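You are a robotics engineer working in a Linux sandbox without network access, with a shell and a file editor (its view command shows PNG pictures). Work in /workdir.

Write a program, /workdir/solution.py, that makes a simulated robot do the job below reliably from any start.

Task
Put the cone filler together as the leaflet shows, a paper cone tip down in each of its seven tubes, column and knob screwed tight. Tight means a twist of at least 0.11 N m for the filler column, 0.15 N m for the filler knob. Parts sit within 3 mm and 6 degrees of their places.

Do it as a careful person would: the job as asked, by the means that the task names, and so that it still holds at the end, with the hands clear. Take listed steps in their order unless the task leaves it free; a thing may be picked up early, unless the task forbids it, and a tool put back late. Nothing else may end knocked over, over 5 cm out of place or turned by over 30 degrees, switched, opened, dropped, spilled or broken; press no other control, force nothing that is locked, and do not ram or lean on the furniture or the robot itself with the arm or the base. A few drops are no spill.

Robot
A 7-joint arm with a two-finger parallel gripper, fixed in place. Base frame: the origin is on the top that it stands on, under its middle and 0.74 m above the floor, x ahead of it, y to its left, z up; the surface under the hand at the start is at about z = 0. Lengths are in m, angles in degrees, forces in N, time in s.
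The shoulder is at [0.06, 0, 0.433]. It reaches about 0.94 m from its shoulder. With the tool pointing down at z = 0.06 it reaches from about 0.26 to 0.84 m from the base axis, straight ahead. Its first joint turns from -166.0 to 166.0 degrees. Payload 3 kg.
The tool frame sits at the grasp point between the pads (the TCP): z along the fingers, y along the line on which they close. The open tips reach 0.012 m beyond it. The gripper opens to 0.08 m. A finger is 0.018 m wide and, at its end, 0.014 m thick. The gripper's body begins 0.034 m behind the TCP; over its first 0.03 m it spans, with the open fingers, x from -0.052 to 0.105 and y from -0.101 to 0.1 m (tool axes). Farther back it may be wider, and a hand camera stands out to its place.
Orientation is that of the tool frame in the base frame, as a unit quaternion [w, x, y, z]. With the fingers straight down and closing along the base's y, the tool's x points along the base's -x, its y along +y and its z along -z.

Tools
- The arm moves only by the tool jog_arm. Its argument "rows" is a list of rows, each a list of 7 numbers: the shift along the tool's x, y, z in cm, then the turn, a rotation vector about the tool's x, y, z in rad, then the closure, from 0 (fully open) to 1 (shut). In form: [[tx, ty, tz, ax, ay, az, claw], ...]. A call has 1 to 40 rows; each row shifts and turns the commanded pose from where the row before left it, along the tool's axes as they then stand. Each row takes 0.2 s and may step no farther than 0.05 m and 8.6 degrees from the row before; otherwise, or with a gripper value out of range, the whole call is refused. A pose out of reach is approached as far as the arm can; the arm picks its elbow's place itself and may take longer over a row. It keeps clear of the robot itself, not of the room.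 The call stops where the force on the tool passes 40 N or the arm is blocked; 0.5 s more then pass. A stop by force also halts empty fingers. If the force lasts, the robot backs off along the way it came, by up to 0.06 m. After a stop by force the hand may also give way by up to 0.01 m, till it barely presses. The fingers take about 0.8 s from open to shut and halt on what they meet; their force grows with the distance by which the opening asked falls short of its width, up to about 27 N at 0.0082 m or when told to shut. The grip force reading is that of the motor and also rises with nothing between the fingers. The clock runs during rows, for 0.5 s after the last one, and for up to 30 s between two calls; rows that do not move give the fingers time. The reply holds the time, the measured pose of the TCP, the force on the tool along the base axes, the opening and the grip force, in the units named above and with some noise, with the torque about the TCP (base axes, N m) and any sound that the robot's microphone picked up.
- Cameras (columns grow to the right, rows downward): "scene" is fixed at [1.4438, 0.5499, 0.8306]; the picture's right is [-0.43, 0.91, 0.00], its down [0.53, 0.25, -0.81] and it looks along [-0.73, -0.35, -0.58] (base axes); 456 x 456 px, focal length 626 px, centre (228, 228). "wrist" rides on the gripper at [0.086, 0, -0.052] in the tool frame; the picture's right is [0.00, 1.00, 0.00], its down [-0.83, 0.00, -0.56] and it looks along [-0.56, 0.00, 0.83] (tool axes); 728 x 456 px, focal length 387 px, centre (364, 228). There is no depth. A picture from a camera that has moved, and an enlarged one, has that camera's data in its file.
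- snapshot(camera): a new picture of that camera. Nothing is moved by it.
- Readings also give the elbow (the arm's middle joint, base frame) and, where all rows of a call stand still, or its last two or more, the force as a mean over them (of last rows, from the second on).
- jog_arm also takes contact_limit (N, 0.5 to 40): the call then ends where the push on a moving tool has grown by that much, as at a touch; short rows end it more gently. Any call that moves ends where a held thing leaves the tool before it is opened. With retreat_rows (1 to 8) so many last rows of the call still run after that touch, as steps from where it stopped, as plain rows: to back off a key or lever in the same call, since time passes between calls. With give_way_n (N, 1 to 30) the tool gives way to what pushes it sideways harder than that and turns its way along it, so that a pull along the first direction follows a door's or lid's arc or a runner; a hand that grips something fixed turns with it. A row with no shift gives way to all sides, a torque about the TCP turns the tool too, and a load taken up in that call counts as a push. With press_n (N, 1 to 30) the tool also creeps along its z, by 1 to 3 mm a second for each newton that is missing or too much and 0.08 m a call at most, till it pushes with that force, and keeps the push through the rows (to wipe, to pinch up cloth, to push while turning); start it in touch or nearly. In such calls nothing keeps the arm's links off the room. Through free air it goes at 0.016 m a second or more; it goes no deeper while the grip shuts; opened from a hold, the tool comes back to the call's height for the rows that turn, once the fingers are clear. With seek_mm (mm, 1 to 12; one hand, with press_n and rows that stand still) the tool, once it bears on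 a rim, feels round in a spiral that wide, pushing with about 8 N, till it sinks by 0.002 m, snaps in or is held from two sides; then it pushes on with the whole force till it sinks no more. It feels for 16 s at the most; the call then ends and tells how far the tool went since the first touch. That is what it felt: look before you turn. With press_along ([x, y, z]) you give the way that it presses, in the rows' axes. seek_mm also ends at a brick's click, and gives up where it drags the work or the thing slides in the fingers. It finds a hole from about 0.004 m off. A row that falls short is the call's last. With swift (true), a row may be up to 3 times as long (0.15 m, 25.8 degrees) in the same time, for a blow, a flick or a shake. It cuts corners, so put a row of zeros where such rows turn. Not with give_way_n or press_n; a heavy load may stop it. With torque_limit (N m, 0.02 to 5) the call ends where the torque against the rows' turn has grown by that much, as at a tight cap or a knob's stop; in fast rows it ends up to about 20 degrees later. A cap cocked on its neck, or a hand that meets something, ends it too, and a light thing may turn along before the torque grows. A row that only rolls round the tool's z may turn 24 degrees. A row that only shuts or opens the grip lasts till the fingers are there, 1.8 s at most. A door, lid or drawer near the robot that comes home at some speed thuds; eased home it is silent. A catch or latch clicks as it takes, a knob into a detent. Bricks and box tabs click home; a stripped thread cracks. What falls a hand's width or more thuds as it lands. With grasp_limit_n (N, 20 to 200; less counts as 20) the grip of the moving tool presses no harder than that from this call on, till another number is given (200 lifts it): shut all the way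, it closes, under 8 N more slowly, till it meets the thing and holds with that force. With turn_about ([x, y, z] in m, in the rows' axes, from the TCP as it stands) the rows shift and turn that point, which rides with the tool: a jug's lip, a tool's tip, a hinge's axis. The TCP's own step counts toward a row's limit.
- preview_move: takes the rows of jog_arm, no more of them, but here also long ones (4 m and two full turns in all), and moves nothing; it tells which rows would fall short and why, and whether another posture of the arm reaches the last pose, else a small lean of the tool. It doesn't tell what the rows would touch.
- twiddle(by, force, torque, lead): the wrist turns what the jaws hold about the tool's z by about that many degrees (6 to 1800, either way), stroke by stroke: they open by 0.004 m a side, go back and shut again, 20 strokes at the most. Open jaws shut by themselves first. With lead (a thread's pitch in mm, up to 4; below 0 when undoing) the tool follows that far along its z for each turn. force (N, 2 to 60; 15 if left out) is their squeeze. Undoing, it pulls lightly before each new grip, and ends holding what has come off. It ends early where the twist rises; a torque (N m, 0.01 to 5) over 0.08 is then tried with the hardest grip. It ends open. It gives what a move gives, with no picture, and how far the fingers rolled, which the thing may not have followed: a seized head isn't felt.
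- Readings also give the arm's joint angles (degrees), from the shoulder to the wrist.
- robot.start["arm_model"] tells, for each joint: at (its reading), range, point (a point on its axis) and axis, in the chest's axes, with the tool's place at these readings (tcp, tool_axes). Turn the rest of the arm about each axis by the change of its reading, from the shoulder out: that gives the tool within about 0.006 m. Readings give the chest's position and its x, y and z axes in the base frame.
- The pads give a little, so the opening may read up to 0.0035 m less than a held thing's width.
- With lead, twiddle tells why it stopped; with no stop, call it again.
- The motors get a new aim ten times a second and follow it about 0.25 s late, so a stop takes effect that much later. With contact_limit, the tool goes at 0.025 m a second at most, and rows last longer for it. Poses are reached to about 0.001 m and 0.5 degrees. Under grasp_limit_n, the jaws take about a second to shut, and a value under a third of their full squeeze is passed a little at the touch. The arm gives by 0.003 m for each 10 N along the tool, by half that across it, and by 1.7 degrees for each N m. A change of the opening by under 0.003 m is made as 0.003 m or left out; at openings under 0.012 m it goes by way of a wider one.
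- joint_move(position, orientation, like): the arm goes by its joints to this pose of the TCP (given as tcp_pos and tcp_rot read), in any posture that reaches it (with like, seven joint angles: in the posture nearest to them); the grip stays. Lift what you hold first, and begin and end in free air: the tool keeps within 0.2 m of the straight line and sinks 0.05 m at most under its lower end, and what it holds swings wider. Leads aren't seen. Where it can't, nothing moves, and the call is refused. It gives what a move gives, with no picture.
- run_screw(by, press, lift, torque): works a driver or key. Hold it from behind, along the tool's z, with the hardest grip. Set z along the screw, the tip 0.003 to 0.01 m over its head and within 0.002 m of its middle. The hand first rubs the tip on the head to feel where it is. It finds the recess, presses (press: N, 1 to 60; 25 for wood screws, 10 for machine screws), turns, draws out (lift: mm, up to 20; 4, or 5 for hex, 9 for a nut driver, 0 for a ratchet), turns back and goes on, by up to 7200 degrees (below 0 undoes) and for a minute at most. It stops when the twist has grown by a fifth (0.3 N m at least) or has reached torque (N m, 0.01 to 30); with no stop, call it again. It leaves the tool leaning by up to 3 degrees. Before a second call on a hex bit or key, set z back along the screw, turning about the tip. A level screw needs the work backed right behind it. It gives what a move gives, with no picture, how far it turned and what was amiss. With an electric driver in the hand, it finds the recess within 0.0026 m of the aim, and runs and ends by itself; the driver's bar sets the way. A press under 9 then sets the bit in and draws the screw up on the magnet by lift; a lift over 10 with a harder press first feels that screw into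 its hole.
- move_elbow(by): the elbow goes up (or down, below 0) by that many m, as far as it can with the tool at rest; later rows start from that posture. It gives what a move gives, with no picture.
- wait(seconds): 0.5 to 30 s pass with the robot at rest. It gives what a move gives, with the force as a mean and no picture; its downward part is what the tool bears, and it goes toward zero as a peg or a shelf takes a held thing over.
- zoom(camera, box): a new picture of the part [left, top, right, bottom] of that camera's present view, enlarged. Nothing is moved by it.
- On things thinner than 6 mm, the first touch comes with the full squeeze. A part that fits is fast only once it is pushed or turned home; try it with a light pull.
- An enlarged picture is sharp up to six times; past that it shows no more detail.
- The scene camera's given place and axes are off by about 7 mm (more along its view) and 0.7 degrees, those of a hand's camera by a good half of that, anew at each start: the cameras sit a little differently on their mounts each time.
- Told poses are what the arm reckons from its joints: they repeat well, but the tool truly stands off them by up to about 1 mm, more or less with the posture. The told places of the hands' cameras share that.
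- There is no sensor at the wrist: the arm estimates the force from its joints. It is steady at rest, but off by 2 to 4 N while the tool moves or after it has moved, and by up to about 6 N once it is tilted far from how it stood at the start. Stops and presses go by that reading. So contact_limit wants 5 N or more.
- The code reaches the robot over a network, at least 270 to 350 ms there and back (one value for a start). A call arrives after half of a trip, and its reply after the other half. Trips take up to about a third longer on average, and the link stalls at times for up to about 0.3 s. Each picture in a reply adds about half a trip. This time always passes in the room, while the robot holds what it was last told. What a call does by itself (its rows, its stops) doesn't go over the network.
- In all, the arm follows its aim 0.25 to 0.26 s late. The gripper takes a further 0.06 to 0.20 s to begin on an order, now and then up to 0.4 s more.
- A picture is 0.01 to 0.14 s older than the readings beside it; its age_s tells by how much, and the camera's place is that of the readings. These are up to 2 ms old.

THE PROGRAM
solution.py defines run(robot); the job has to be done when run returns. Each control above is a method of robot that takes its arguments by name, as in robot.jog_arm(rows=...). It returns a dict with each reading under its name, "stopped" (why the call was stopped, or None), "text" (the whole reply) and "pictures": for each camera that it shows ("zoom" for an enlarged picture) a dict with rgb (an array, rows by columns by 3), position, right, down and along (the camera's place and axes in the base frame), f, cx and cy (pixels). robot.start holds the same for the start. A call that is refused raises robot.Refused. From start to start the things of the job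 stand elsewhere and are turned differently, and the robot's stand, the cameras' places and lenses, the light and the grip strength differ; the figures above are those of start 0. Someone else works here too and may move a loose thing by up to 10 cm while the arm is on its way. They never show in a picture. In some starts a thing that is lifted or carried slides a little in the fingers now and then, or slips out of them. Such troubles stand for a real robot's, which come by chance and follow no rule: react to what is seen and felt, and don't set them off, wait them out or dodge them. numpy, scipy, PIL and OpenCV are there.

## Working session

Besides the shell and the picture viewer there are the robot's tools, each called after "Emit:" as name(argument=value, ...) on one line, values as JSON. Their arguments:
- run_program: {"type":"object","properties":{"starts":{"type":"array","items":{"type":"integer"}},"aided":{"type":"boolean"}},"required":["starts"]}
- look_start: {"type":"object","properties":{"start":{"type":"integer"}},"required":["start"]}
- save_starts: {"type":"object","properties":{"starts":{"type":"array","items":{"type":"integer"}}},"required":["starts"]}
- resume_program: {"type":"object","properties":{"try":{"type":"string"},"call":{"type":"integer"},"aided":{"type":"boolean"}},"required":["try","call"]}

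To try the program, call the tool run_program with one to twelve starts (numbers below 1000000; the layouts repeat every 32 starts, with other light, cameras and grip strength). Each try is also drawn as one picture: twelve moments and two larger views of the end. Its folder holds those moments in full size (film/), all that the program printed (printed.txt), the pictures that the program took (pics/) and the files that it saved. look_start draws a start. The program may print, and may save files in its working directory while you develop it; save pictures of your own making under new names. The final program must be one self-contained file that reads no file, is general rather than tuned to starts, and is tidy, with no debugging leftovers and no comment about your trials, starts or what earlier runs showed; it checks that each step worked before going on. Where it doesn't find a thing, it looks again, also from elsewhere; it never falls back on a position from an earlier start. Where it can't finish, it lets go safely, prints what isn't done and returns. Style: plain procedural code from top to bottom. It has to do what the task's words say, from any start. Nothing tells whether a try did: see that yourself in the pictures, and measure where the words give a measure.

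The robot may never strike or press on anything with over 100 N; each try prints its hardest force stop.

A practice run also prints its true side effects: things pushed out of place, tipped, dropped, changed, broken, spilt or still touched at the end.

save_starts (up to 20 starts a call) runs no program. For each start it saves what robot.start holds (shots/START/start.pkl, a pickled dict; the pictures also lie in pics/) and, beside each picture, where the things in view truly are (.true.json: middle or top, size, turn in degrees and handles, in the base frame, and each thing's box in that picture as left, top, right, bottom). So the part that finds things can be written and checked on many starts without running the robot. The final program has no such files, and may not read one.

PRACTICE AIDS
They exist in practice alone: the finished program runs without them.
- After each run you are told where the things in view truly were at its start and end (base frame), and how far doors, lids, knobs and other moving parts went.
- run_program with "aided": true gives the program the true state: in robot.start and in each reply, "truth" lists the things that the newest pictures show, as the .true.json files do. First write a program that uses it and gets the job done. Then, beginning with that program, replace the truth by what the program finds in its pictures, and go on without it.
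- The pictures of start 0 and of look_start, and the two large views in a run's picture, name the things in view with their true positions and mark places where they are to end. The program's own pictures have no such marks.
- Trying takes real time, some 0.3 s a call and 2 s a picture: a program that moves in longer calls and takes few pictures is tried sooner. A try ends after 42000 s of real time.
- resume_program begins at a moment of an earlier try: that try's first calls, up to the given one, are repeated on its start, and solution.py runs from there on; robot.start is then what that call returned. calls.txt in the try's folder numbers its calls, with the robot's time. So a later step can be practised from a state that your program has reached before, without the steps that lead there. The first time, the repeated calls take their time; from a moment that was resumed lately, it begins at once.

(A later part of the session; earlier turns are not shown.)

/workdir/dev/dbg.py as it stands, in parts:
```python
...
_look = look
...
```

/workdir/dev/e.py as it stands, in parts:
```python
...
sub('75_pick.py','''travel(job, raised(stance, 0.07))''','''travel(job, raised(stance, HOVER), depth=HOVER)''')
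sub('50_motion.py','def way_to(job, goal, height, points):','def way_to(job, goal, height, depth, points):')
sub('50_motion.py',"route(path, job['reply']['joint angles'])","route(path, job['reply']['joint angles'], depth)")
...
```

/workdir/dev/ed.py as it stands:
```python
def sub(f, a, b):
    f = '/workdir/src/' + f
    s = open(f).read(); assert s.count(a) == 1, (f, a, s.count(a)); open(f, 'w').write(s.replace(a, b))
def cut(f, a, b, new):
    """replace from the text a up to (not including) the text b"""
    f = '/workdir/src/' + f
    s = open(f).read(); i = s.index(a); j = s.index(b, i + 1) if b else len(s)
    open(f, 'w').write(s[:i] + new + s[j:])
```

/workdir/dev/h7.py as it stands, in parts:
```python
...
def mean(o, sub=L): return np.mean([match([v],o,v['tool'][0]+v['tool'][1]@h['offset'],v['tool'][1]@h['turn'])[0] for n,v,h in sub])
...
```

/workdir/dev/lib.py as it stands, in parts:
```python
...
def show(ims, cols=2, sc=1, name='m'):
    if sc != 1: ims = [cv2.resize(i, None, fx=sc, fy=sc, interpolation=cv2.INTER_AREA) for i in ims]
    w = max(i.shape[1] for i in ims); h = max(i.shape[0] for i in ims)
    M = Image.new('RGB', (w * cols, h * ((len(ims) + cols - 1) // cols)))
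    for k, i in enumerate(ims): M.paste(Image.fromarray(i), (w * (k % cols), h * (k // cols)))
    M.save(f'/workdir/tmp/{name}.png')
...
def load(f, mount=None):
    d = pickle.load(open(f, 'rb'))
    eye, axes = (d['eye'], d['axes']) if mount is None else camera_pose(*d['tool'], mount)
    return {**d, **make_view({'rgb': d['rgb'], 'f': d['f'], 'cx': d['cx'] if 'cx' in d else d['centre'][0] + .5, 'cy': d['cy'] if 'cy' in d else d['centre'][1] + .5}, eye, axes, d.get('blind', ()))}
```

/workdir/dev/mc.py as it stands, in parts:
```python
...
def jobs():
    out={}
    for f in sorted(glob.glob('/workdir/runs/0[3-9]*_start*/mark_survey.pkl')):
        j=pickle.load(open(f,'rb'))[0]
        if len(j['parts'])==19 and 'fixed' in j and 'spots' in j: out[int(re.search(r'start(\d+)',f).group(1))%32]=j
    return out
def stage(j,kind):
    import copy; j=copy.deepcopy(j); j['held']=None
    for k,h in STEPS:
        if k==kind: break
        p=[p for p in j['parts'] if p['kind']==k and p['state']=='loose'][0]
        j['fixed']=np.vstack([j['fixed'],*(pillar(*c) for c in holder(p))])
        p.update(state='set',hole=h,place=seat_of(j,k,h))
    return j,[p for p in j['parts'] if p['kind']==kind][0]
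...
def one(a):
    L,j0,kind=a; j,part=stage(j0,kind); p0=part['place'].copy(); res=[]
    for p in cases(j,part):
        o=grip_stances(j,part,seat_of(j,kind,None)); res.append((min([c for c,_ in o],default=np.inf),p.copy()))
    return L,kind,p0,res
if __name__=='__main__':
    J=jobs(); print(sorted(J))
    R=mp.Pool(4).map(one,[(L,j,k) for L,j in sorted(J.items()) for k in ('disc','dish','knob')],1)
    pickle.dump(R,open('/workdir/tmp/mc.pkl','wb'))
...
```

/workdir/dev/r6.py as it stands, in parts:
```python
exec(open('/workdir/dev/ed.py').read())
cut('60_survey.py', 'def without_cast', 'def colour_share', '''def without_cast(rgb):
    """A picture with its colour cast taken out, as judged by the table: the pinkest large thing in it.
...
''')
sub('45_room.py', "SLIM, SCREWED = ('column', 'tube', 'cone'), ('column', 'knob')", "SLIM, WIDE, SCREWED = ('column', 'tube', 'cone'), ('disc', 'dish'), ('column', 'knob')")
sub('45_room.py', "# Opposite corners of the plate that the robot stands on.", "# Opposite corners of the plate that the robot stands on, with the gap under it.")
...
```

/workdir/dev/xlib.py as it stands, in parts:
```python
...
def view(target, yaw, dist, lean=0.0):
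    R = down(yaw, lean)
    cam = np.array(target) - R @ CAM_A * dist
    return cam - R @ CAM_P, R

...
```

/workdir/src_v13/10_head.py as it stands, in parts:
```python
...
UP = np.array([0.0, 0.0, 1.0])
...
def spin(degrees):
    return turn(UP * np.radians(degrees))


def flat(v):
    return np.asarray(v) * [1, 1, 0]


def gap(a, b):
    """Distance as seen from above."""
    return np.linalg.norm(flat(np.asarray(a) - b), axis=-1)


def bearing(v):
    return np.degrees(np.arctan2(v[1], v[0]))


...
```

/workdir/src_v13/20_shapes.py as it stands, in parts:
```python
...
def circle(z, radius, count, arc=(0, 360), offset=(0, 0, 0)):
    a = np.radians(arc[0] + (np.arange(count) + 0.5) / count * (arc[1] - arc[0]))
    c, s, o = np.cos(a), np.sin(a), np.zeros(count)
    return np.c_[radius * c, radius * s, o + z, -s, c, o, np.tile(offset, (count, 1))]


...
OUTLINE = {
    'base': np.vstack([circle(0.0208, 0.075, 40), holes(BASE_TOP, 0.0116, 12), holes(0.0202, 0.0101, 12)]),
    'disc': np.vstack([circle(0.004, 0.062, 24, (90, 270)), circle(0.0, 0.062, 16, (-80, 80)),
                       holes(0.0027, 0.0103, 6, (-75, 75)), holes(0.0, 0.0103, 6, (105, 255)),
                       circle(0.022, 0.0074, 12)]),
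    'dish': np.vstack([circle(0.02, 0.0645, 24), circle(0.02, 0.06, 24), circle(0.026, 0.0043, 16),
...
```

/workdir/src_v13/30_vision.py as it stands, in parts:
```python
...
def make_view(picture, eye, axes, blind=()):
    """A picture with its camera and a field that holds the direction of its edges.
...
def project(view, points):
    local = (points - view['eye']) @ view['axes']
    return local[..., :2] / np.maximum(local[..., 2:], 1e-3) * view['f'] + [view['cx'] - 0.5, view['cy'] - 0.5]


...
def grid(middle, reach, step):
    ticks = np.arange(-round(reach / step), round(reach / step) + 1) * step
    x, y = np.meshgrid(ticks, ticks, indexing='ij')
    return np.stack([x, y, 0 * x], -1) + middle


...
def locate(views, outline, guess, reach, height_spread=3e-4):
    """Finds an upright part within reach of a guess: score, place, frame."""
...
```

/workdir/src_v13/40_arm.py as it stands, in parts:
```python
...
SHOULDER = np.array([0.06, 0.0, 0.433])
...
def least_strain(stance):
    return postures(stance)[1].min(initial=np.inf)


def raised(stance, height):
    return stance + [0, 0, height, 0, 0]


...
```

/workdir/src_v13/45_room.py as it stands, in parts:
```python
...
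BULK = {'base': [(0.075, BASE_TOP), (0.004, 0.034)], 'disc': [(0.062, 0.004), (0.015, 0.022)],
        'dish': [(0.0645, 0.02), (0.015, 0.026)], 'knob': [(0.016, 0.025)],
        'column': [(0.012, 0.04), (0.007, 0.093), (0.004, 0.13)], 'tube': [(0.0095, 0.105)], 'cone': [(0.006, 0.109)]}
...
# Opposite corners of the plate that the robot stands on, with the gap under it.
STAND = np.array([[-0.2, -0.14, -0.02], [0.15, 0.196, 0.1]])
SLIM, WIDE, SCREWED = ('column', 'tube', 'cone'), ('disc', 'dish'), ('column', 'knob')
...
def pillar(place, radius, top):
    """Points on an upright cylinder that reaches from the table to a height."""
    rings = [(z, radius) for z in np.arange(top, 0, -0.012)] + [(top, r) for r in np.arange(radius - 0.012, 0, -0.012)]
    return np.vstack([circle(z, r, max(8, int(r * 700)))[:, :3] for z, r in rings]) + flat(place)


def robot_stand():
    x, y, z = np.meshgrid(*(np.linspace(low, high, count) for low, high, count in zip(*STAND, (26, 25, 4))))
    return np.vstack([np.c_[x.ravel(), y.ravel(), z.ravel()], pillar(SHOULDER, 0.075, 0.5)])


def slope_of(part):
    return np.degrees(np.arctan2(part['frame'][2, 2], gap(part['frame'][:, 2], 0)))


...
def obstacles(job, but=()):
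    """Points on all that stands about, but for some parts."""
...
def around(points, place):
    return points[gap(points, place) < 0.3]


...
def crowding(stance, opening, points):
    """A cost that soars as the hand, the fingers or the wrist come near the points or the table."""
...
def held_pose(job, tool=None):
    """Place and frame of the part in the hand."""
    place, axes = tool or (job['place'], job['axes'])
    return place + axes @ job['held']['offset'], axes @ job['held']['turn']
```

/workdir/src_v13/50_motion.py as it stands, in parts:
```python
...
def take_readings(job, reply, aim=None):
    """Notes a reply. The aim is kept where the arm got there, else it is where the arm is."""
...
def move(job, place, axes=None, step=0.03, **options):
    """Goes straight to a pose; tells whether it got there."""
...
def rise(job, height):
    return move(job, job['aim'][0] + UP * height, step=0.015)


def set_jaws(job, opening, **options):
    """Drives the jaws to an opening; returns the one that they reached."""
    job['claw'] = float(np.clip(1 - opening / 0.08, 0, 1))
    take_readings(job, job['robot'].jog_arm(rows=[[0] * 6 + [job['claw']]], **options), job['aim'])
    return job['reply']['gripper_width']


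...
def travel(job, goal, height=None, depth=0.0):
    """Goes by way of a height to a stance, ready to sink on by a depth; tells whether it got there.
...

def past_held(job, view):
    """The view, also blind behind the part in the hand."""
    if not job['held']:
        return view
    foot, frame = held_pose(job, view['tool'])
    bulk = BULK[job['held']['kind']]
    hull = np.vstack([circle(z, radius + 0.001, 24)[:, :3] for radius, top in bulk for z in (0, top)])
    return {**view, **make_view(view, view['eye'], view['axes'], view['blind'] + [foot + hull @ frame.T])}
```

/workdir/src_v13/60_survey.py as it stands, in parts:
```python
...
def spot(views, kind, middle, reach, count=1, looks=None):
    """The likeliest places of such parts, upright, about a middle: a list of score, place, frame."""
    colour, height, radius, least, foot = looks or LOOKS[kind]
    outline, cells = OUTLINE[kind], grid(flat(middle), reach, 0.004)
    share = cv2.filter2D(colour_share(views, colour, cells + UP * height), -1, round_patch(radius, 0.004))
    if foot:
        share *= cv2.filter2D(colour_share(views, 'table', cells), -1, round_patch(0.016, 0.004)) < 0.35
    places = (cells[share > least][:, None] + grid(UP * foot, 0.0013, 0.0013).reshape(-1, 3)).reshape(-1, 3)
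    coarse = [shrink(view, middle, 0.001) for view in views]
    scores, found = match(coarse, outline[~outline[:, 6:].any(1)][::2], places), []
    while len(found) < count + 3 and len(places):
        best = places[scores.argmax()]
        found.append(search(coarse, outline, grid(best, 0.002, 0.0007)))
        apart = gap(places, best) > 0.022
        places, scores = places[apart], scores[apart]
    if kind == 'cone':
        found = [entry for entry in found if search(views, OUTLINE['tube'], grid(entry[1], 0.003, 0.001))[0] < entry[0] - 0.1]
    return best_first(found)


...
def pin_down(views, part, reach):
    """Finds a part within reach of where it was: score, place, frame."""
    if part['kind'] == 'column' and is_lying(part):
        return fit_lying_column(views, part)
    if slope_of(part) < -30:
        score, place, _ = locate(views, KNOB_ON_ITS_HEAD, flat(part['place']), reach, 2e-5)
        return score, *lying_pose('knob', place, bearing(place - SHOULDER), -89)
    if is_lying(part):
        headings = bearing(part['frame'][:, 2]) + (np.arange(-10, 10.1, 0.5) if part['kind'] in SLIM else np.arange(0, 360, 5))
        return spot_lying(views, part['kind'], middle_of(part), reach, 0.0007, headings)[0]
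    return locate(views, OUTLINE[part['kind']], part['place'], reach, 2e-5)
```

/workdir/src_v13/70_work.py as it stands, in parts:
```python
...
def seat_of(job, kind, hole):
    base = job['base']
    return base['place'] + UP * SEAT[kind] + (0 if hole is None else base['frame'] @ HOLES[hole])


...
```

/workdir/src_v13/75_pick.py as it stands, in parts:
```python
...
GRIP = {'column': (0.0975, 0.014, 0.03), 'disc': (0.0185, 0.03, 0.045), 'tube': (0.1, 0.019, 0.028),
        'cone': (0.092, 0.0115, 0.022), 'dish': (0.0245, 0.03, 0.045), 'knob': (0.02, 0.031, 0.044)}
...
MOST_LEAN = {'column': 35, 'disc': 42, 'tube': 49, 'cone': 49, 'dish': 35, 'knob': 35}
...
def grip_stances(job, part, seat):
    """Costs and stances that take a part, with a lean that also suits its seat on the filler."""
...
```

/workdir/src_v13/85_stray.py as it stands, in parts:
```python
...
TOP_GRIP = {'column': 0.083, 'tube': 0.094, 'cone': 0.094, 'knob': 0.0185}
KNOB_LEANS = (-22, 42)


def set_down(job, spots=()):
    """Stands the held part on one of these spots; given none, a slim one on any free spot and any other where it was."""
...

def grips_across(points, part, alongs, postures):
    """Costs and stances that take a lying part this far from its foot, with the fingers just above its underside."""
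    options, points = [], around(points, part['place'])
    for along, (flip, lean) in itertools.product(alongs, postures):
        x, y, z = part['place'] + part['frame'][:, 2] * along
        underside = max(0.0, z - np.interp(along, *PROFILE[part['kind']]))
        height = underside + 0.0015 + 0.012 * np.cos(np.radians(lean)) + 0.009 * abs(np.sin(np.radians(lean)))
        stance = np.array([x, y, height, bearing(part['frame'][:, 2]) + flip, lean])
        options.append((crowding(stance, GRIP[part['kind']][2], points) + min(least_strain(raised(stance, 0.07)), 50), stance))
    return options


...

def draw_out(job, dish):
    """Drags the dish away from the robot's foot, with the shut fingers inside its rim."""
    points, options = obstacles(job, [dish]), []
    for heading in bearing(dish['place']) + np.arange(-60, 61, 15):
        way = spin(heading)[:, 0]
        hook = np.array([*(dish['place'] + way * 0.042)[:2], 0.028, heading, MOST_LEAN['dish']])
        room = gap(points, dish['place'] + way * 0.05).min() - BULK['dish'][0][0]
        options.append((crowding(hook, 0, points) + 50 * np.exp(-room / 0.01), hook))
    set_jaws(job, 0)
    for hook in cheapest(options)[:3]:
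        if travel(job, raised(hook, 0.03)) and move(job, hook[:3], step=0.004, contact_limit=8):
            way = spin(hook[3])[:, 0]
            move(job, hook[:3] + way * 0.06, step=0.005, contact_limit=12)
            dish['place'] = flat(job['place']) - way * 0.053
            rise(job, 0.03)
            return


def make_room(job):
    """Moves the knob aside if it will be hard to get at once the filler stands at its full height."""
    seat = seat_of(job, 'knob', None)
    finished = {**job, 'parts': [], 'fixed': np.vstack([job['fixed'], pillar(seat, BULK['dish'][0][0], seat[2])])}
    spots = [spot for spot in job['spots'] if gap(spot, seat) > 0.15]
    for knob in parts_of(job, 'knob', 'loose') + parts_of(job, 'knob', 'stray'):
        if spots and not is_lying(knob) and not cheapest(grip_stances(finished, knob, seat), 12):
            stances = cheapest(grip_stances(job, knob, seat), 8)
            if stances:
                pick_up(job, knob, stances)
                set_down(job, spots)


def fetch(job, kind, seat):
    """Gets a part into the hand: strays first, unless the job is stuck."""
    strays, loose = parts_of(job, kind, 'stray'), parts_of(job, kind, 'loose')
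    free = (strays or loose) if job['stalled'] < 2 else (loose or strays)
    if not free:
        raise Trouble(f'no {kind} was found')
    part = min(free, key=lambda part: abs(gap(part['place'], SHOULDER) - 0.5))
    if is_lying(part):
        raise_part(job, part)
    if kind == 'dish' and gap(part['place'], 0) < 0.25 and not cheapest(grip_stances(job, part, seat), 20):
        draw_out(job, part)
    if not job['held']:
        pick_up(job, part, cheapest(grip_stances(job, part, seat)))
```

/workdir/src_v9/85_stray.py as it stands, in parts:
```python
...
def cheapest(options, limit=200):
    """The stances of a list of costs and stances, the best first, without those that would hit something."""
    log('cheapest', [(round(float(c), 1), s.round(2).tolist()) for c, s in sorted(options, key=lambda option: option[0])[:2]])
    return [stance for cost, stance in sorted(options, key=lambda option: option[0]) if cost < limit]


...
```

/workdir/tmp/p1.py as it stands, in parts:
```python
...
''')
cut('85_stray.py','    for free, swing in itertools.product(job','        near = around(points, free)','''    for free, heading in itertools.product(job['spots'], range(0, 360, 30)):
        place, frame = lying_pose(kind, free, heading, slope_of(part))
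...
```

```bash
cd /workdir; export OMP_NUM_THREADS=1 OPENBLAS_NUM_THREADS=1; pkill -f dev/mc.py; python3 - <<'E'
f='/workdir/dev/mc.py'; s=open(f).read()
s=s.replace("""        o=grip_stances(j,part,seat_of(j,kind,None)); res.append((min([c for c,_ in o],default=np.inf),p.copy()))""","""        best=np.inf; near=around(pts,p); h,_,op=GRIP[kind]
        for lean in (0,21,MOST_LEAN[kind],7,14,28,35,-7,-14):
            for a in sorted(range(-180,180,12),key=abs):
                st=np.array([*p[:2],h+0.007*np.sin(np.radians(abs(lean))),bearing(p-SHOULDER)+a,lean]); c=crowding(st,op,near)
                if c<best and least_strain(raised(st,0.07))<np.inf: best=c
                if best<20: break
            if best<20: break
        res.append((best,p.copy()))""").replace("p0=part['place'].copy(); res=[]","p0=part['place'].copy(); res=[]; pts=obstacles(j,[part])")
s=s.replace("R=mp.Pool(4).map(one,[(L,j,k) for L,j in sorted(J.items()) for k in ('disc','dish','knob')],1)","R=[one((L,j,k)) for L,j in sorted(J.items()) for k in ('disc','dish','knob')]").replace("print(sorted(J))","")
open(f,'w').write(s)
E
time timeout 570 python3 dev/mc.py
```

```text
disc mean share out of reach 0.141
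   1 [-0.02, -0.75] 2/21 far 2 near 0
   3 [0.23, 0.09] 5/18 far 0 near 5
   6 [0.21, -0.06] 8/21 far 0 near 8
   8 [0.03, -0.76] 3/18 far 3 near 0
   10 [0.82, 0.02] 1/20 far 1 near 0
   12 [0.21, 0.07] 8/22 far 0 near 8
   14 [-0.01, -0.8] 7/20 far 7 near 0
   16 [0.2, 0.06] 10/24 far 0 near 10
   19 [0.23, 0.15] 5/14 far 0 near 5
   20 [0.23, 0.14] 5/16 far 0 near 5
   21 [0.71, 0.41] 3/20 far 3 near 0
   22 [0.25, 0.05] 3/15 far 0 near 3
   23 [0.2, 0.15] 9/19 far 0 near 9
   26 [0.19, -0.13] 8/23 far 0 near 8
   28 [0.57, 0.58] 4/17 far 4 near 0
   29 [0.66, 0.53] 8/23 far 8 near 0
dish mean share out of reach 0.056
   0 [0.27, 0.05] 1/22 far 0 near 1
   2 [0.1, -0.21] 7/22 far 0 near 7
   4 [0.21, 0.2] 6/21 far 0 near 6
   5 [0.26, -0.02] 1/23 far 0 near 1
   7 [0.26, 0.01] 2/23 far 0 near 2
   8 [-0.0, -0.24] 4/19 far 0 near 4
   11 [-0.01, -0.24] 3/23 far 0 near 3
   15 [0.27, -0.06] 1/22 far 0 near 1
   18 [0.27, 0.02] 1/20 far 0 near 1
   24 [0.26, -0.11] 3/20 far 0 near 3
   25 [0.01, -0.25] 3/17 far 0 near 3
   27 [0.27, 0.21] 1/18 far 0 near 1
   28 [0.23, 0.22] 3/20 far 0 near 3
   29 [0.27, 0.12] 1/23 far 0 near 1
knob mean share out of reach 0.045
   0 [0.4, -0.05] 1/22 far 0 near 0
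   1 [0.2, -0.6] 2/14 far 0 near 0
   4 [0.14, 0.43] 2/16 far 0 near 0
   7 [0.64, 0.16] 1/10 far 0 near 0
   9 [0.48, -0.18] 2/20 far 0 near 0
   10 [0.42, 0.19] 2/21 far 0 near 0
   17 [0.4, 0.32] 3/18 far 0 near 0
   18 [0.39, 0.17] 2/18 far 0 near 0
   20 [0.48, 0.37] 1/24 far 0 near 0
   22 [0.54, 0.13] 1/19 far 0 near 0
   23 [0.46, 0.06] 1/23 far 0 near 0
   24 [0.46, 0.05] 3/15 far 0 near 0
   25 [0.26, -0.73] 1/14 far 1 near 0
   26 [0.31, -0.5] 1/21 far 0 near 0
   27 [0.2, 0.32] 1/20 far 0 near 0
   28 [0.15, 0.4] 1/18 far 0 near 0
real	4m29.347s
user	3m56.916s
sys	0m32.357s
```

```bash
cd /workdir; export OMP_NUM_THREADS=1 OPENBLAS_NUM_THREADS=1; cat > dev/r10.py <<'E'
exec(open('/workdir/dev/lib.py').read())
def tri(obs):
    r=least_squares(lambda p:np.concatenate([project(v,p)-u for v,u in obs]),[0.14,0,0.08]); return r.x.round(4),abs(r.fun).max().round(1)
fs=sorted(glob.glob('/workdir/runs/074_start26/*_look.pkl')); a,b=load(fs[22]),load(fs[23])
print('top',tri([(a,[353,226]),(b,[335,180])]),'bottom',tri([(a,[354,236]),(b,[349,220])]))
ims=[]
for run,lo,hi in (('077_start215',22,60),):
    fs=sorted(glob.glob(f'/workdir/runs/{run}/*_look.pkl'))[lo:hi]
    c=np.array([0.14,0.19,0.08]); got=[]
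    for f in fs:
        v=load(f); u=project(v,c)
        if 40<u[0]<690 and 40<u[1]<420 and ((c-v['eye'])@v['axes'])[2]>0: got.append((np.linalg.norm(v['eye']-c),f))
    for _,f in sorted(got)[:4]:
        v=load(f); im=v['rgb'].copy()
        box=np.array([[x,y,z] for x in (-0.2,0.14) for y in (-0.13,0.19) for z in (0.07,0.1)])
        for p,q in itertools.combinations(box,2):
            if (p!=q).sum()==1:
                pts=np.linspace(p,q,60); ok=((pts-v['eye'])@v['axes'])[:,2]>0.02
                for u in project(v,pts[ok]):
                    if abs(u).max()<3000: cv2.circle(im,(int(u[0]),int(u[1])),1,(0,255,255),-1)
        ims.append(im); print(f)
show(ims,2,1)
E
python3 dev/r10.py
```

```text
top (array([ 0.1473, -0.13  ,  0.1027]), np.float64(0.5)) bottom (array([ 0.1404, -0.1309,  0.0231]), np.float64(1.1))
/workdir/runs/077_start215/022_look.pkl
/workdir/runs/077_start215/050_look.pkl
/workdir/runs/077_start215/049_look.pkl
/workdir/runs/077_start215/033_look.pkl
```

View /workdir/tmp/m.png

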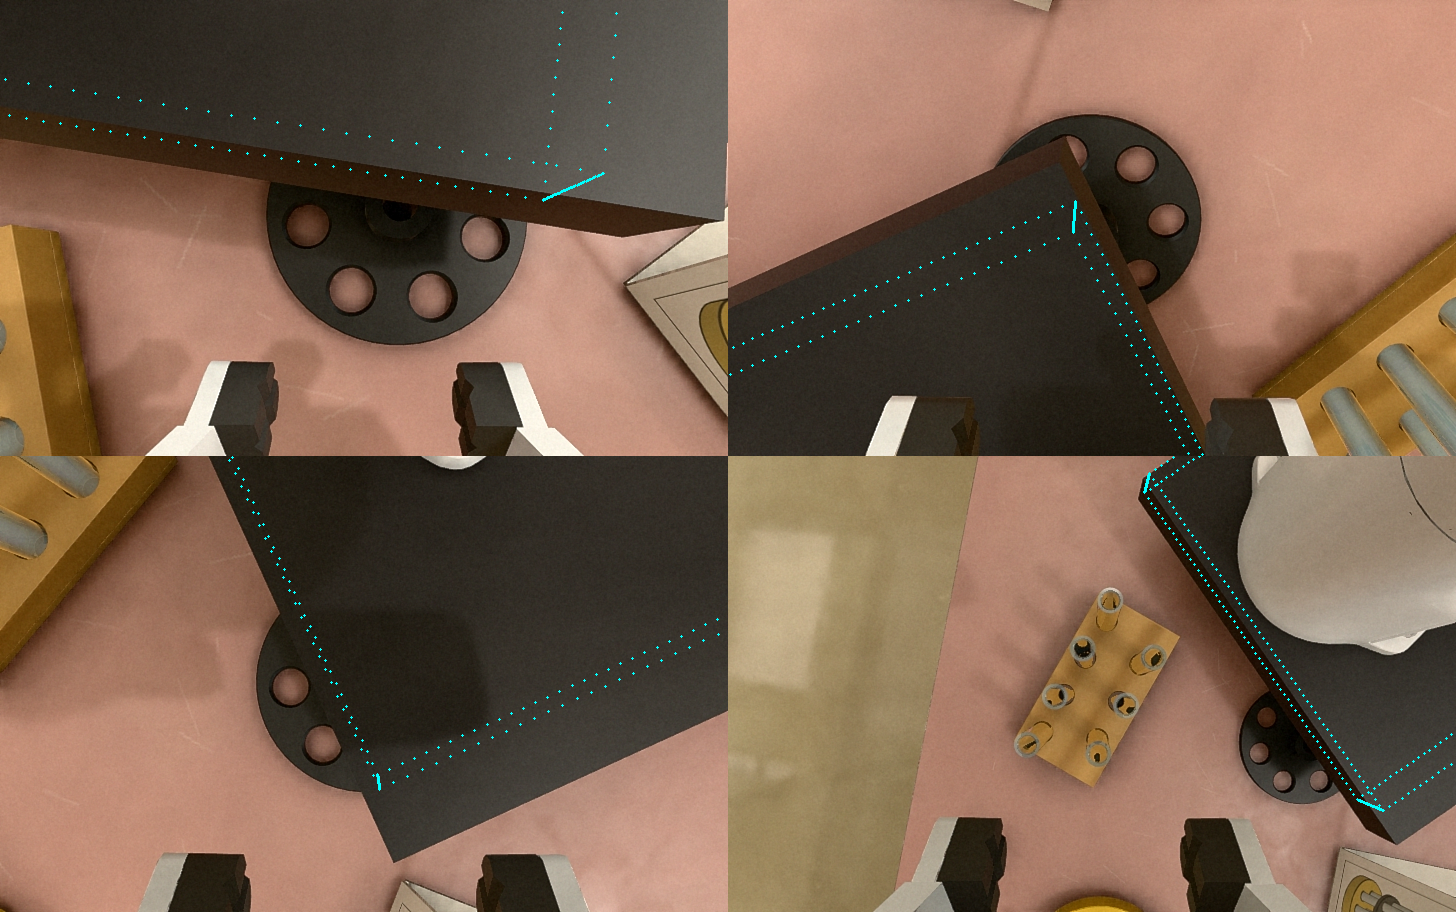

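```bash
cd /workdir; export OMP_NUM_THREADS=1 OPENBLAS_NUM_THREADS=1; cat > dev/r11.py <<'E'
exec(open('/workdir/dev/lib.py').read())
def tri(obs):
    r=least_squares(lambda p:np.concatenate([project(v,p)-u for v,u in obs]),[0.14,0.2,0.08]); return r.x.round(4),abs(r.fun).max().round(1)
v=[load(f'/workdir/runs/077_start215/{k:03d}_look.pkl') for k in (22,50,49,33)]
print('top',tri([(v[0],[725,219]),(v[1],[334,163]),(v[2],[394,406])]),'bottom',tri([(v[0],[623,237]),(v[1],[337,138])]))
# overlay of the box on overviews from several layouts
ims=[]
for run in ('077_start212','077_start216','077_start217','077_start219','077_start222','075_start40'):
    job=pickle.load(open(f'/workdir/runs/{run}/mark_survey.pkl','rb'))[0]
    w=load(f'/workdir/runs/{run}/003_look.pkl',job['mount']); im=w['rgb'].copy()
    box=np.array([[x,y,z] for x in (-0.2,0.147) for y in (-0.13,0.22) for z in (0.068,0.1)])
    for p,q in itertools.combinations(box,2):
        if (p!=q).sum()==1:
            pts=np.linspace(p,q,50); ok=((pts-w['eye'])@w['axes'])[:,2]>0.02
            for u in project(w,pts[ok]):
                if abs(u).max()<3000: cv2.circle(im,(int(u[0]),int(u[1])),1,(0,255,255),-1)
    ims.append(im[236:])
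show(ims,2,1)
E
python3 dev/r11.py
```

```text
top (array([0.1471, 0.2157, 0.1023]), np.float64(3.1)) bottom (array([0.1473, 0.2155, 0.069 ]), np.float64(0.2))
```

View /workdir/tmp/m.png

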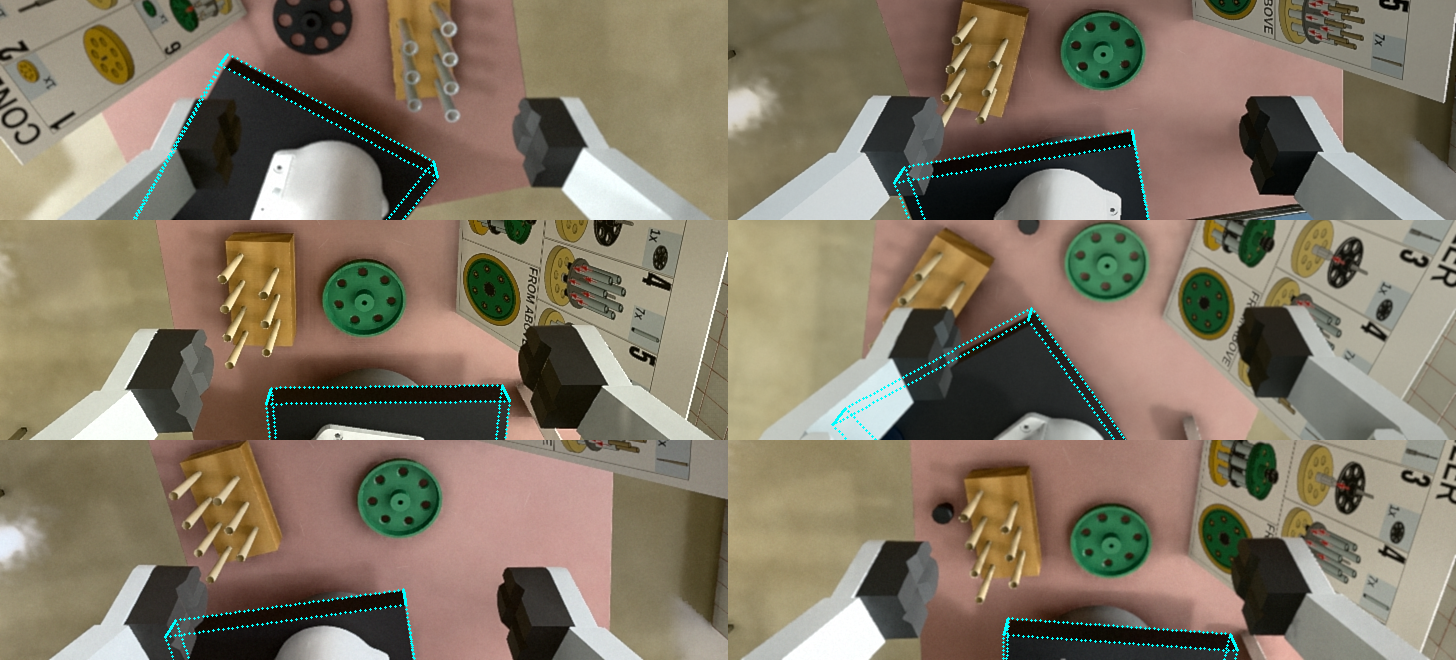

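```bash
cd /workdir; export OMP_NUM_THREADS=1 OPENBLAS_NUM_THREADS=1; cat > dev/r12.py <<'E'
exec(open('/workdir/dev/ed.py').read())
sub('45_room.py', "STAND = np.array([[-0.2, -0.14, -0.02], [0.15, 0.196, 0.1]])", "STAND = np.array([[-0.2, -0.133, -0.02], [0.149, 0.218, 0.102]])")
cut('50_motion.py', 'def past_held', None, '''def past(view, cloud):
    """The view, also blind behind a cloud of points."""
    cloud = cloud[(cloud - view['eye']) @ view['axes'][:, 2] > 0.01]
    return {**view, **make_view(view, view['eye'], view['axes'], [*view['blind'], cloud])} if len(cloud) else view


def past_held(job, view):
    """The view, also blind behind the part in the hand."""
    if not job['held']:
        return view
    foot, frame = held_pose(job, view['tool'])
    bulk = BULK[job['held']['kind']]
    hull = np.vstack([circle(z, radius + 0.001, 24)[:, :3] for radius, top in bulk for z in (0, top)])
    return past(view, foot + hull @ frame.T)


def past_plate(views, kind):
    """The views for finding a part. A wide one may lie partly under the robot's plate."""
    return [past(view, plate_points(0.068)) for view in views] if kind in WIDE else views
''')
cut('45_room.py', 'def robot_stand', 'def slope_of', '''def plate_points(lowest):
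    ticks = (np.linspace(low, high, count) for low, high, count in zip([*STAND[0, :2], lowest], STAND[1], (26, 26, 4)))
    return np.stack(np.meshgrid(*ticks), -1).reshape(-1, 3)


def robot_stand():
    return np.vstack([plate_points(STAND[0, 2]), pillar(SHOULDER, 0.075, 0.5)])


''')
sub('60_survey.py', "    outline, cells = OUTLINE[kind], grid(flat(middle), reach, 0.004)\n", "    outline, cells, views = OUTLINE[kind], grid(flat(middle), reach, 0.004), past_plate(views, kind)\n")
sub('60_survey.py', "    return locate(views, OUTLINE[part['kind']], part['place'], reach, 2e-5)", "    return locate(past_plate(views, part['kind']), OUTLINE[part['kind']], part['place'], reach, 2e-5)")
cut('85_stray.py', 'def draw_out', 'def make_room', '''def drags(job, part):
    """Costs and ways to drag a wide part inward over the table: the stance that touches it, and the shift."""
    kind, points, options = part['kind'], around(obstacles(job, [part]), part['place']), []
    offset, floor = DRAG_TOUCH[kind]
    for heading in bearing(job['base']['place'] - part['place']) + np.arange(-75, 76, 15):
        way, touches, ends = spin(heading)[:, 0], [], []
        for aside, lean in itertools.product((-30, 0, 30), (20, 35, 45)):
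            stance = np.array([*(part['place'] + way * offset)[:2], floor + tip_depth(lean), heading + aside, lean])
            touches.append((crowding(stance, 0, points) + min(least_strain(raised(stance, 0.04)), 50) / 2, stance))
        cost, stance = min(touches, key=lambda touch: touch[0])
        for shift in np.outer((0.05, 0.08, 0.11), way) if cost < 200 else []:
            end = part['place'] + shift
            room = gap(points, end).min(initial=1.0) - BULK[kind][0][0]
            grip = min(crowding(np.array([*end[:2], GRIP[kind][0], heading, lean]), 0.045, points) for lean in (0, 20, 35))
            ends.append(crowding(stance + [*shift, 0, 0], 0, points) + grip + 50 * np.exp(-room / 0.01))
            options.append((cost + ends[-1], np.r_[stance, shift]))
    return options


def drag_in(job, part):
    """Drags a wide part from under the robot's plate, or from afar, with the shut fingertips pressed on its near side."""
    set_jaws(job, 0)
    for stance, shift in (np.split(drag, [5]) for drag in cheapest(drags(job, part))[:4]):
        if travel(job, raised(stance, 0.04)) and move(job, stance[:3] + UP * 0.002, step=0.004, contact_limit=8):
            pressing = {'press_n': 7, 'press_along': (job['axes'].T @ -UP).tolist()}
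            take_readings(job, job['robot'].jog_arm(rows=[[0] * 6 + [job['claw']]] * 6, **pressing))
            move(job, job['aim'][0] + shift, step=0.004, **pressing)
            part['place'] = part['place'] + flat(job['place'] - stance[:3])
            rise(job, 0.04)
            return


''')
sub('85_stray.py', "            ends.append(crowding(stance + [*shift, 0, 0], 0, points) + grip + 50 * np.exp(-room / 0.01))\n            options.append((cost + ends[-1], np.r_[stance, shift]))\n",
 "            arrival = crowding(stance + [*shift, 0, 0], 0, points)\n            options.append((cost + arrival + grip + 50 * np.exp(-room / 0.01), np.r_[stance, shift]))\n")
sub('85_stray.py', "way, touches, ends = spin(heading)[:, 0], [], []", "way, touches = spin(heading)[:, 0], []")
sub('85_stray.py', "KNOB_LEANS = (-22, 42)\n", "KNOB_LEANS = (-22, 42)\n# How far from its middle, and at which height, the fingertips press on a wide part to drag it.\nDRAG_TOUCH = {'disc': (0.056, 0.004), 'dish': (0.043, 0.01)}\n")
sub('85_stray.py', "def grips_across(points", '''def tip_depth(lean):
    """How far the fingertips of a leaning hand reach below the grasp point."""
    return 0.012 * np.cos(np.radians(lean)) + 0.009 * abs(np.sin(np.radians(lean)))


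def grips_across(points''')
sub('85_stray.py', "        height = underside + 0.0015 + 0.012 * np.cos(np.radians(lean)) + 0.009 * abs(np.sin(np.radians(lean)))\n        stance = np.array([x, y, height, bearing",
 "        stance = np.array([x, y, underside + 0.0015 + tip_depth(lean), bearing")
sub('85_stray.py', """    if kind == 'dish' and gap(part['place'], 0) < 0.25 and not cheapest(grip_stances(job, part, seat), 20):
        draw_out(job, part)
""", """    if kind in WIDE and not cheapest(grip_stances(job, part, seat), 25):
        drag_in(job, part)
""")
E
python3 dev/r12.py; cat > dev/mc2.py <<'E'
exec(open('/workdir/dev/mc.py').read().split("if __name__")[0])
old=np.array([[-0.2, -0.14, -0.02], [0.15, 0.196, 0.1]])
def fresh(j):
    j['fixed']=np.vstack([j['fixed'][:-(26*25*4+len(pillar(SHOULDER,0.075,0.5)))],robot_stand()]); return j
J=jobs(); R=pickle.load(open('/workdir/tmp/mc.pkl','rb'))
for kind in ('disc','dish'):
    tot=[]
    for L,k,p0,res in R:
        if k!=kind: continue
        bad=[p for c,p in res if c>=200]
        if not bad: continue
        j,part=stage(J[L],kind); fresh(j); cs=[]
        for p in bad[::2]:
            part['place']=p; cs.append(min([c for c,_ in drags(j,part)],default=np.inf))
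        tot+=cs; print(kind,L,[(int(min(c,999)),int(1000*(max(p[0]-0.147,p[1]-0.216,-0.13-p[1])))) for c,p in zip(cs,bad[::2])],flush=True)
    print(kind,'draggable',np.mean(np.array(tot)<200))
E
time timeout 570 python3 dev/mc2.py
```

```text
disc 1 [(0, 700)]
disc 3 [(18, 34), (9, 34), (51, -5)]
disc 6 [(19, 19), (23, 14), (26, 14), (22, -12)]
disc 8 [(2, 707), (2, 724)]
disc 10 [(1, 762)]
disc 12 [(10, 18), (48, 13), (12, 13), (999, -26)]
disc 14 [(1, 714), (0, 719), (3, 719), (999, 759)]
disc 16 [(5, 32), (12, 13), (103, -17), (13, 37), (999, -35)]
disc 19 [(999, 9), (70, 4), (999, 32)]
disc 20 [(99, 8), (332, 4), (262, 32)]
disc 21 [(1, 615), (0, 655)]
disc 22 [(327, 30), (95, 12)]
disc 23 [(20, 9), (50, 44), (34, -17), (404, -19), (999, 5)]
disc 26 [(25, 20), (28, 25), (999, 0), (999, -33)]
disc 28 [(2, 472), (3, 471)]
disc 29 [(0, 554), (1, 563), (1, 585), (3, 491)]
disc draggable 0.7551020408163265
dish 0 [(5, 32)]
dish 2 [(33, 31), (5, 26), (70, 26), (25, 27)]
dish 4 [(8, 12), (110, -14), (999, -32)]
dish 5 [(8, 23)]
dish 7 [(2, 33)]
dish 8 [(1, 39), (3, 21)]
dish 11 [(13, 31), (97, 13)]
dish 15 [(3, 26)]
dish 18 [(5, 34)]
dish 24 [(8, 33), (6, 15)]
dish 25 [(2, 42), (3, 25)]
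dish 27 [(7, 25)]
dish 28 [(35, 12), (282, -5)]
dish 29 [(2, 32)]
dish draggable 0.9166666666666666
real	0m49.237s
user	0m44.109s
sys	0m5.038s
```

```bash
cd /workdir && ls runs/077_start215 | head -50 && ls runs/077_start220 | grep mark && cat src/85_stray.py
```

```text
000_look.pkl
001_look.pkl
002_look.pkl
003_look.pkl
004_look.pkl
005_look.pkl
006_look.pkl
007_look.pkl
008_look.pkl
009_look.pkl
010_look.pkl
011_look.pkl
012_look.pkl
013_look.pkl
014_look.pkl
015_look.pkl
016_look.pkl
017_look.pkl
018_look.pkl
019_look.pkl
020_look.pkl
021_look.pkl
022_look.pkl
023_look.pkl
024_look.pkl
025_look.pkl
026_look.pkl
027_look.pkl
028_look.pkl
029_look.pkl
030_look.pkl
031_look.pkl
032_look.pkl
033_look.pkl
034_look.pkl
035_look.pkl
036_look.pkl
037_look.pkl
038_look.pkl
039_look.pkl
040_look.pkl
041_look.pkl
042_look.pkl
043_look.pkl
044_look.pkl
045_look.pkl
046_look.pkl
047_look.pkl
048_look.pkl
049_look.pkl
mark_column.pkl
mark_stock113.pkl
mark_stock151.pkl
mark_stock183.pkl
mark_stock215.pkl
mark_stock253.pkl
mark_survey.pkl
mark_trouble114.pkl
mark_trouble152.pkl
mark_trouble184.pkl
mark_trouble216.pkl
mark_trouble254.pkl
mark_trouble82.pkl


# ---------------------------------------------------------------- setting down and taking up again

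# How far from its foot a lying part is taken to raise it, and the most that the hand can lean at the knob.
TOP_GRIP = {'column': 0.083, 'tube': 0.094, 'cone': 0.094, 'knob': 0.0185}
KNOB_LEANS = (-22, 42)
# How far from its middle, and at which height, the fingertips press on a wide part to drag it.
DRAG_TOUCH = {'disc': (0.056, 0.004), 'dish': (0.043, 0.01)}


def set_down(job, spots=()):
    """Stands the held part on one of these spots; given none, a slim one on any free spot and any other where it was."""
    part, points = job['held'], obstacles(job)
    kind, height = part['kind'], holding(job, np.zeros(3), 0)[0][2]
    options = [option for spot in spots or (job['spots'] if kind in SLIM else [flat(part['place'])])
               for option in ranked_stances(points, spot + UP * height, GRIP[kind][2], lean_in_hand(part['turn']))[:2]]
    for stance in cheapest(options)[:6]:
        if travel(job, stance_of(*holding(job, flat(stance[:3]) + UP * 0.06, stance[3]))):
            check_hold(job)
            for height, step in ((0.008, 0.01), (0.0005, 0.002)):
                steer(job, flat(stance[:3]) + UP * height, stance[3], step)
            let_go(job, 'stray', GRIP[kind][2])
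            stand_up(part)
            rise(job, 0.05)
            return
    raise Trouble(f'no place was found to set the {kind} down')


def stand_up(part):
    """Notes that a part which was let go has settled upright on the table."""
    part.update(place=flat(middle_of(part)), frame=spin(bearing(part['frame'][:, 0])))


def lay_down(job, options):
    """Lets the held part go in the best of these stances."""
    kind = job['held']['kind']
    for stance in cheapest(options)[:6]:
        if travel(job, raised(stance, 0.04)):
            move(job, stance[:3] + UP * 0.0005, step=0.004, contact_limit=8)
            let_go(job, 'stray', GRIP[kind][2] + 0.01)
            rise(job, 0.04)
            return
    raise Trouble(f'no place was found to lay the {kind}')


def tip_depth(lean):
    """How far the fingertips of a leaning hand reach below the grasp point."""
    return 0.012 * np.cos(np.radians(lean)) + 0.009 * abs(np.sin(np.radians(lean)))


def grips_across(points, part, alongs, postures):
    """Costs and stances that take a lying part this far from its foot, with the fingers just above its underside."""
    options, points = [], around(points, part['place'])
    for along, (flip, lean) in itertools.product(alongs, postures):
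        x, y, z = part['place'] + part['frame'][:, 2] * along
        underside = max(0.0, z - np.interp(along, *PROFILE[part['kind']]))
        stance = np.array([x, y, underside + 0.0015 + tip_depth(lean), bearing(part['frame'][:, 2]) + flip, lean])
        options.append((crowding(stance, GRIP[part['kind']][2], points) + min(least_strain(raised(stance, 0.07)), 50), stance))
    return options


def grips_to_raise(points, part):
    """Grips near the top of a lying part, leaning so far that the hand can then bring it upright."""
    leans = (35, 40) if part['kind'] == 'column' else (30, 35, 40)
    postures = [(0, lean) for lean in leans] if part['kind'] in SLIM else [(0, KNOB_LEANS[1]), (180, KNOB_LEANS[0])]
    return grips_across(points, part, [TOP_GRIP[part['kind']]], postures)


def lay_elsewhere(job, part):
    """Takes a lying part wherever there is room for it, and lays it where and how it is easier to raise."""
    kind, points, options = part['kind'], obstacles(job, [part]), []
    alongs = [0.068, 0.085] if kind in SLIM else [TOP_GRIP[kind]]
    stance = pick_up(job, part, cheapest(grips_across(points, part, alongs, itertools.product((0, 180), (0, 15, 30, -15)))))
    for free, heading in itertools.product(job['spots'], range(0, 360, 30)):
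        place, frame = lying_pose(kind, free, heading, slope_of(part))
        laid = {**part, 'place': place, 'frame': frame}
        near = around(points, free)
        end = moved_with(stance, part, laid)
        room = min(gap(near, middle).min(initial=1.0) - radius for middle, radius, _ in footprint(laid))
        cost = min(cost for cost, _ in grips_to_raise(near, laid)) + crowding(end, 0.04, near) + 50 * np.exp(-room / 0.01)
        options.append((cost, end))
    lay_down(job, options)
    if kind == 'column':
        part['place'], part['frame'] = lying_pose(kind, middle_of(part), bearing(part['frame'][:, 2]), *REST_SLOPES[kind])


def raise_part(job, part):
    """Takes up a lying part. A cone stays in the hand; a tube or the column is stood up, the knob tipped onto its foot."""
    propped = part['kind'] == 'column' and slope_of(part) < -10
    if propped or not cheapest(grips_to_raise(obstacles(job, [part]), part), 30):
        lay_elsewhere(job, part)
    points = obstacles(job, [part])
    stance = pick_up(job, part, cheapest(grips_to_raise(points, part)))
    if part['kind'] == 'knob':
        lean = sum(KNOB_LEANS) - stance[4]
        lay_down(job, [option for spot in job['spots'] for option in ranked_stances(points, spot + UP * 0.023, 0.054, lean)[:2]])
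        stand_up(part)
    elif part['kind'] != 'cone':
        set_down(job)


def drags(job, part):
    """Costs and ways to drag a wide part inward over the table: the stance that touches it, and the shift."""
    kind, points, options = part['kind'], around(obstacles(job, [part]), part['place']), []
    offset, floor = DRAG_TOUCH[kind]
    for heading in bearing(job['base']['place'] - part['place']) + np.arange(-75, 76, 15):
        way, touches = spin(heading)[:, 0], []
        for aside, lean in itertools.product((-30, 0, 30), (20, 35, 45)):
            stance = np.array([*(part['place'] + way * offset)[:2], floor + tip_depth(lean), heading + aside, lean])
            touches.append((crowding(stance, 0, points) + min(least_strain(raised(stance, 0.04)), 50) / 2, stance))
        cost, stance = min(touches, key=lambda touch: touch[0])
        for shift in np.outer((0.05, 0.08, 0.11), way) if cost < 200 else []:
            end = part['place'] + shift
            room = gap(points, end).min(initial=1.0) - BULK[kind][0][0]
            grip = min(crowding(np.array([*end[:2], GRIP[kind][0], heading, lean]), 0.045, points) for lean in (0, 20, 35))
            arrival = crowding(stance + [*shift, 0, 0], 0, points)
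            options.append((cost + arrival + grip + 50 * np.exp(-room / 0.01), np.r_[stance, shift]))
    return options


def drag_in(job, part):
    """Drags a wide part from under the robot's plate, or from afar, with the shut fingertips pressed on its near side."""
    set_jaws(job, 0)
    for stance, shift in (np.split(drag, [5]) for drag in cheapest(drags(job, part))[:4]):
        if travel(job, raised(stance, 0.04)) and move(job, stance[:3] + UP * 0.002, step=0.004, contact_limit=8):
            pressing = {'press_n': 7, 'press_along': (job['axes'].T @ -UP).tolist()}
            take_readings(job, job['robot'].jog_arm(rows=[[0] * 6 + [job['claw']]] * 6, **pressing))
            move(job, job['aim'][0] + shift, step=0.004, **pressing)
            part['place'] = part['place'] + flat(job['place'] - stance[:3])
            rise(job, 0.04)
            return


def make_room(job):
    """Moves the knob aside if it will be hard to get at once the filler stands at its full height."""
    seat = seat_of(job, 'knob', None)
    finished = {**job, 'parts': [], 'fixed': np.vstack([job['fixed'], pillar(seat, BULK['dish'][0][0], seat[2])])}
    spots = [spot for spot in job['spots'] if gap(spot, seat) > 0.15]
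    for knob in parts_of(job, 'knob', 'loose') + parts_of(job, 'knob', 'stray'):
        if spots and not is_lying(knob) and not cheapest(grip_stances(finished, knob, seat), 12):
            stances = cheapest(grip_stances(job, knob, seat), 8)
            if stances:
                pick_up(job, knob, stances)
                set_down(job, spots)


def fetch(job, kind, seat):
    """Gets a part into the hand: strays first, unless the job is stuck."""
    strays, loose = parts_of(job, kind, 'stray'), parts_of(job, kind, 'loose')
    free = (strays or loose) if job['stalled'] < 2 else (loose or strays)
    if not free:
        raise Trouble(f'no {kind} was found')
    part = min(free, key=lambda part: abs(gap(part['place'], SHOULDER) - 0.5))
    if is_lying(part):
        raise_part(job, part)
    if kind in WIDE and not cheapest(grip_stances(job, part, seat), 25):
        drag_in(job, part)
    if not job['held']:
        pick_up(job, part, cheapest(grip_stances(job, part, seat)))
```

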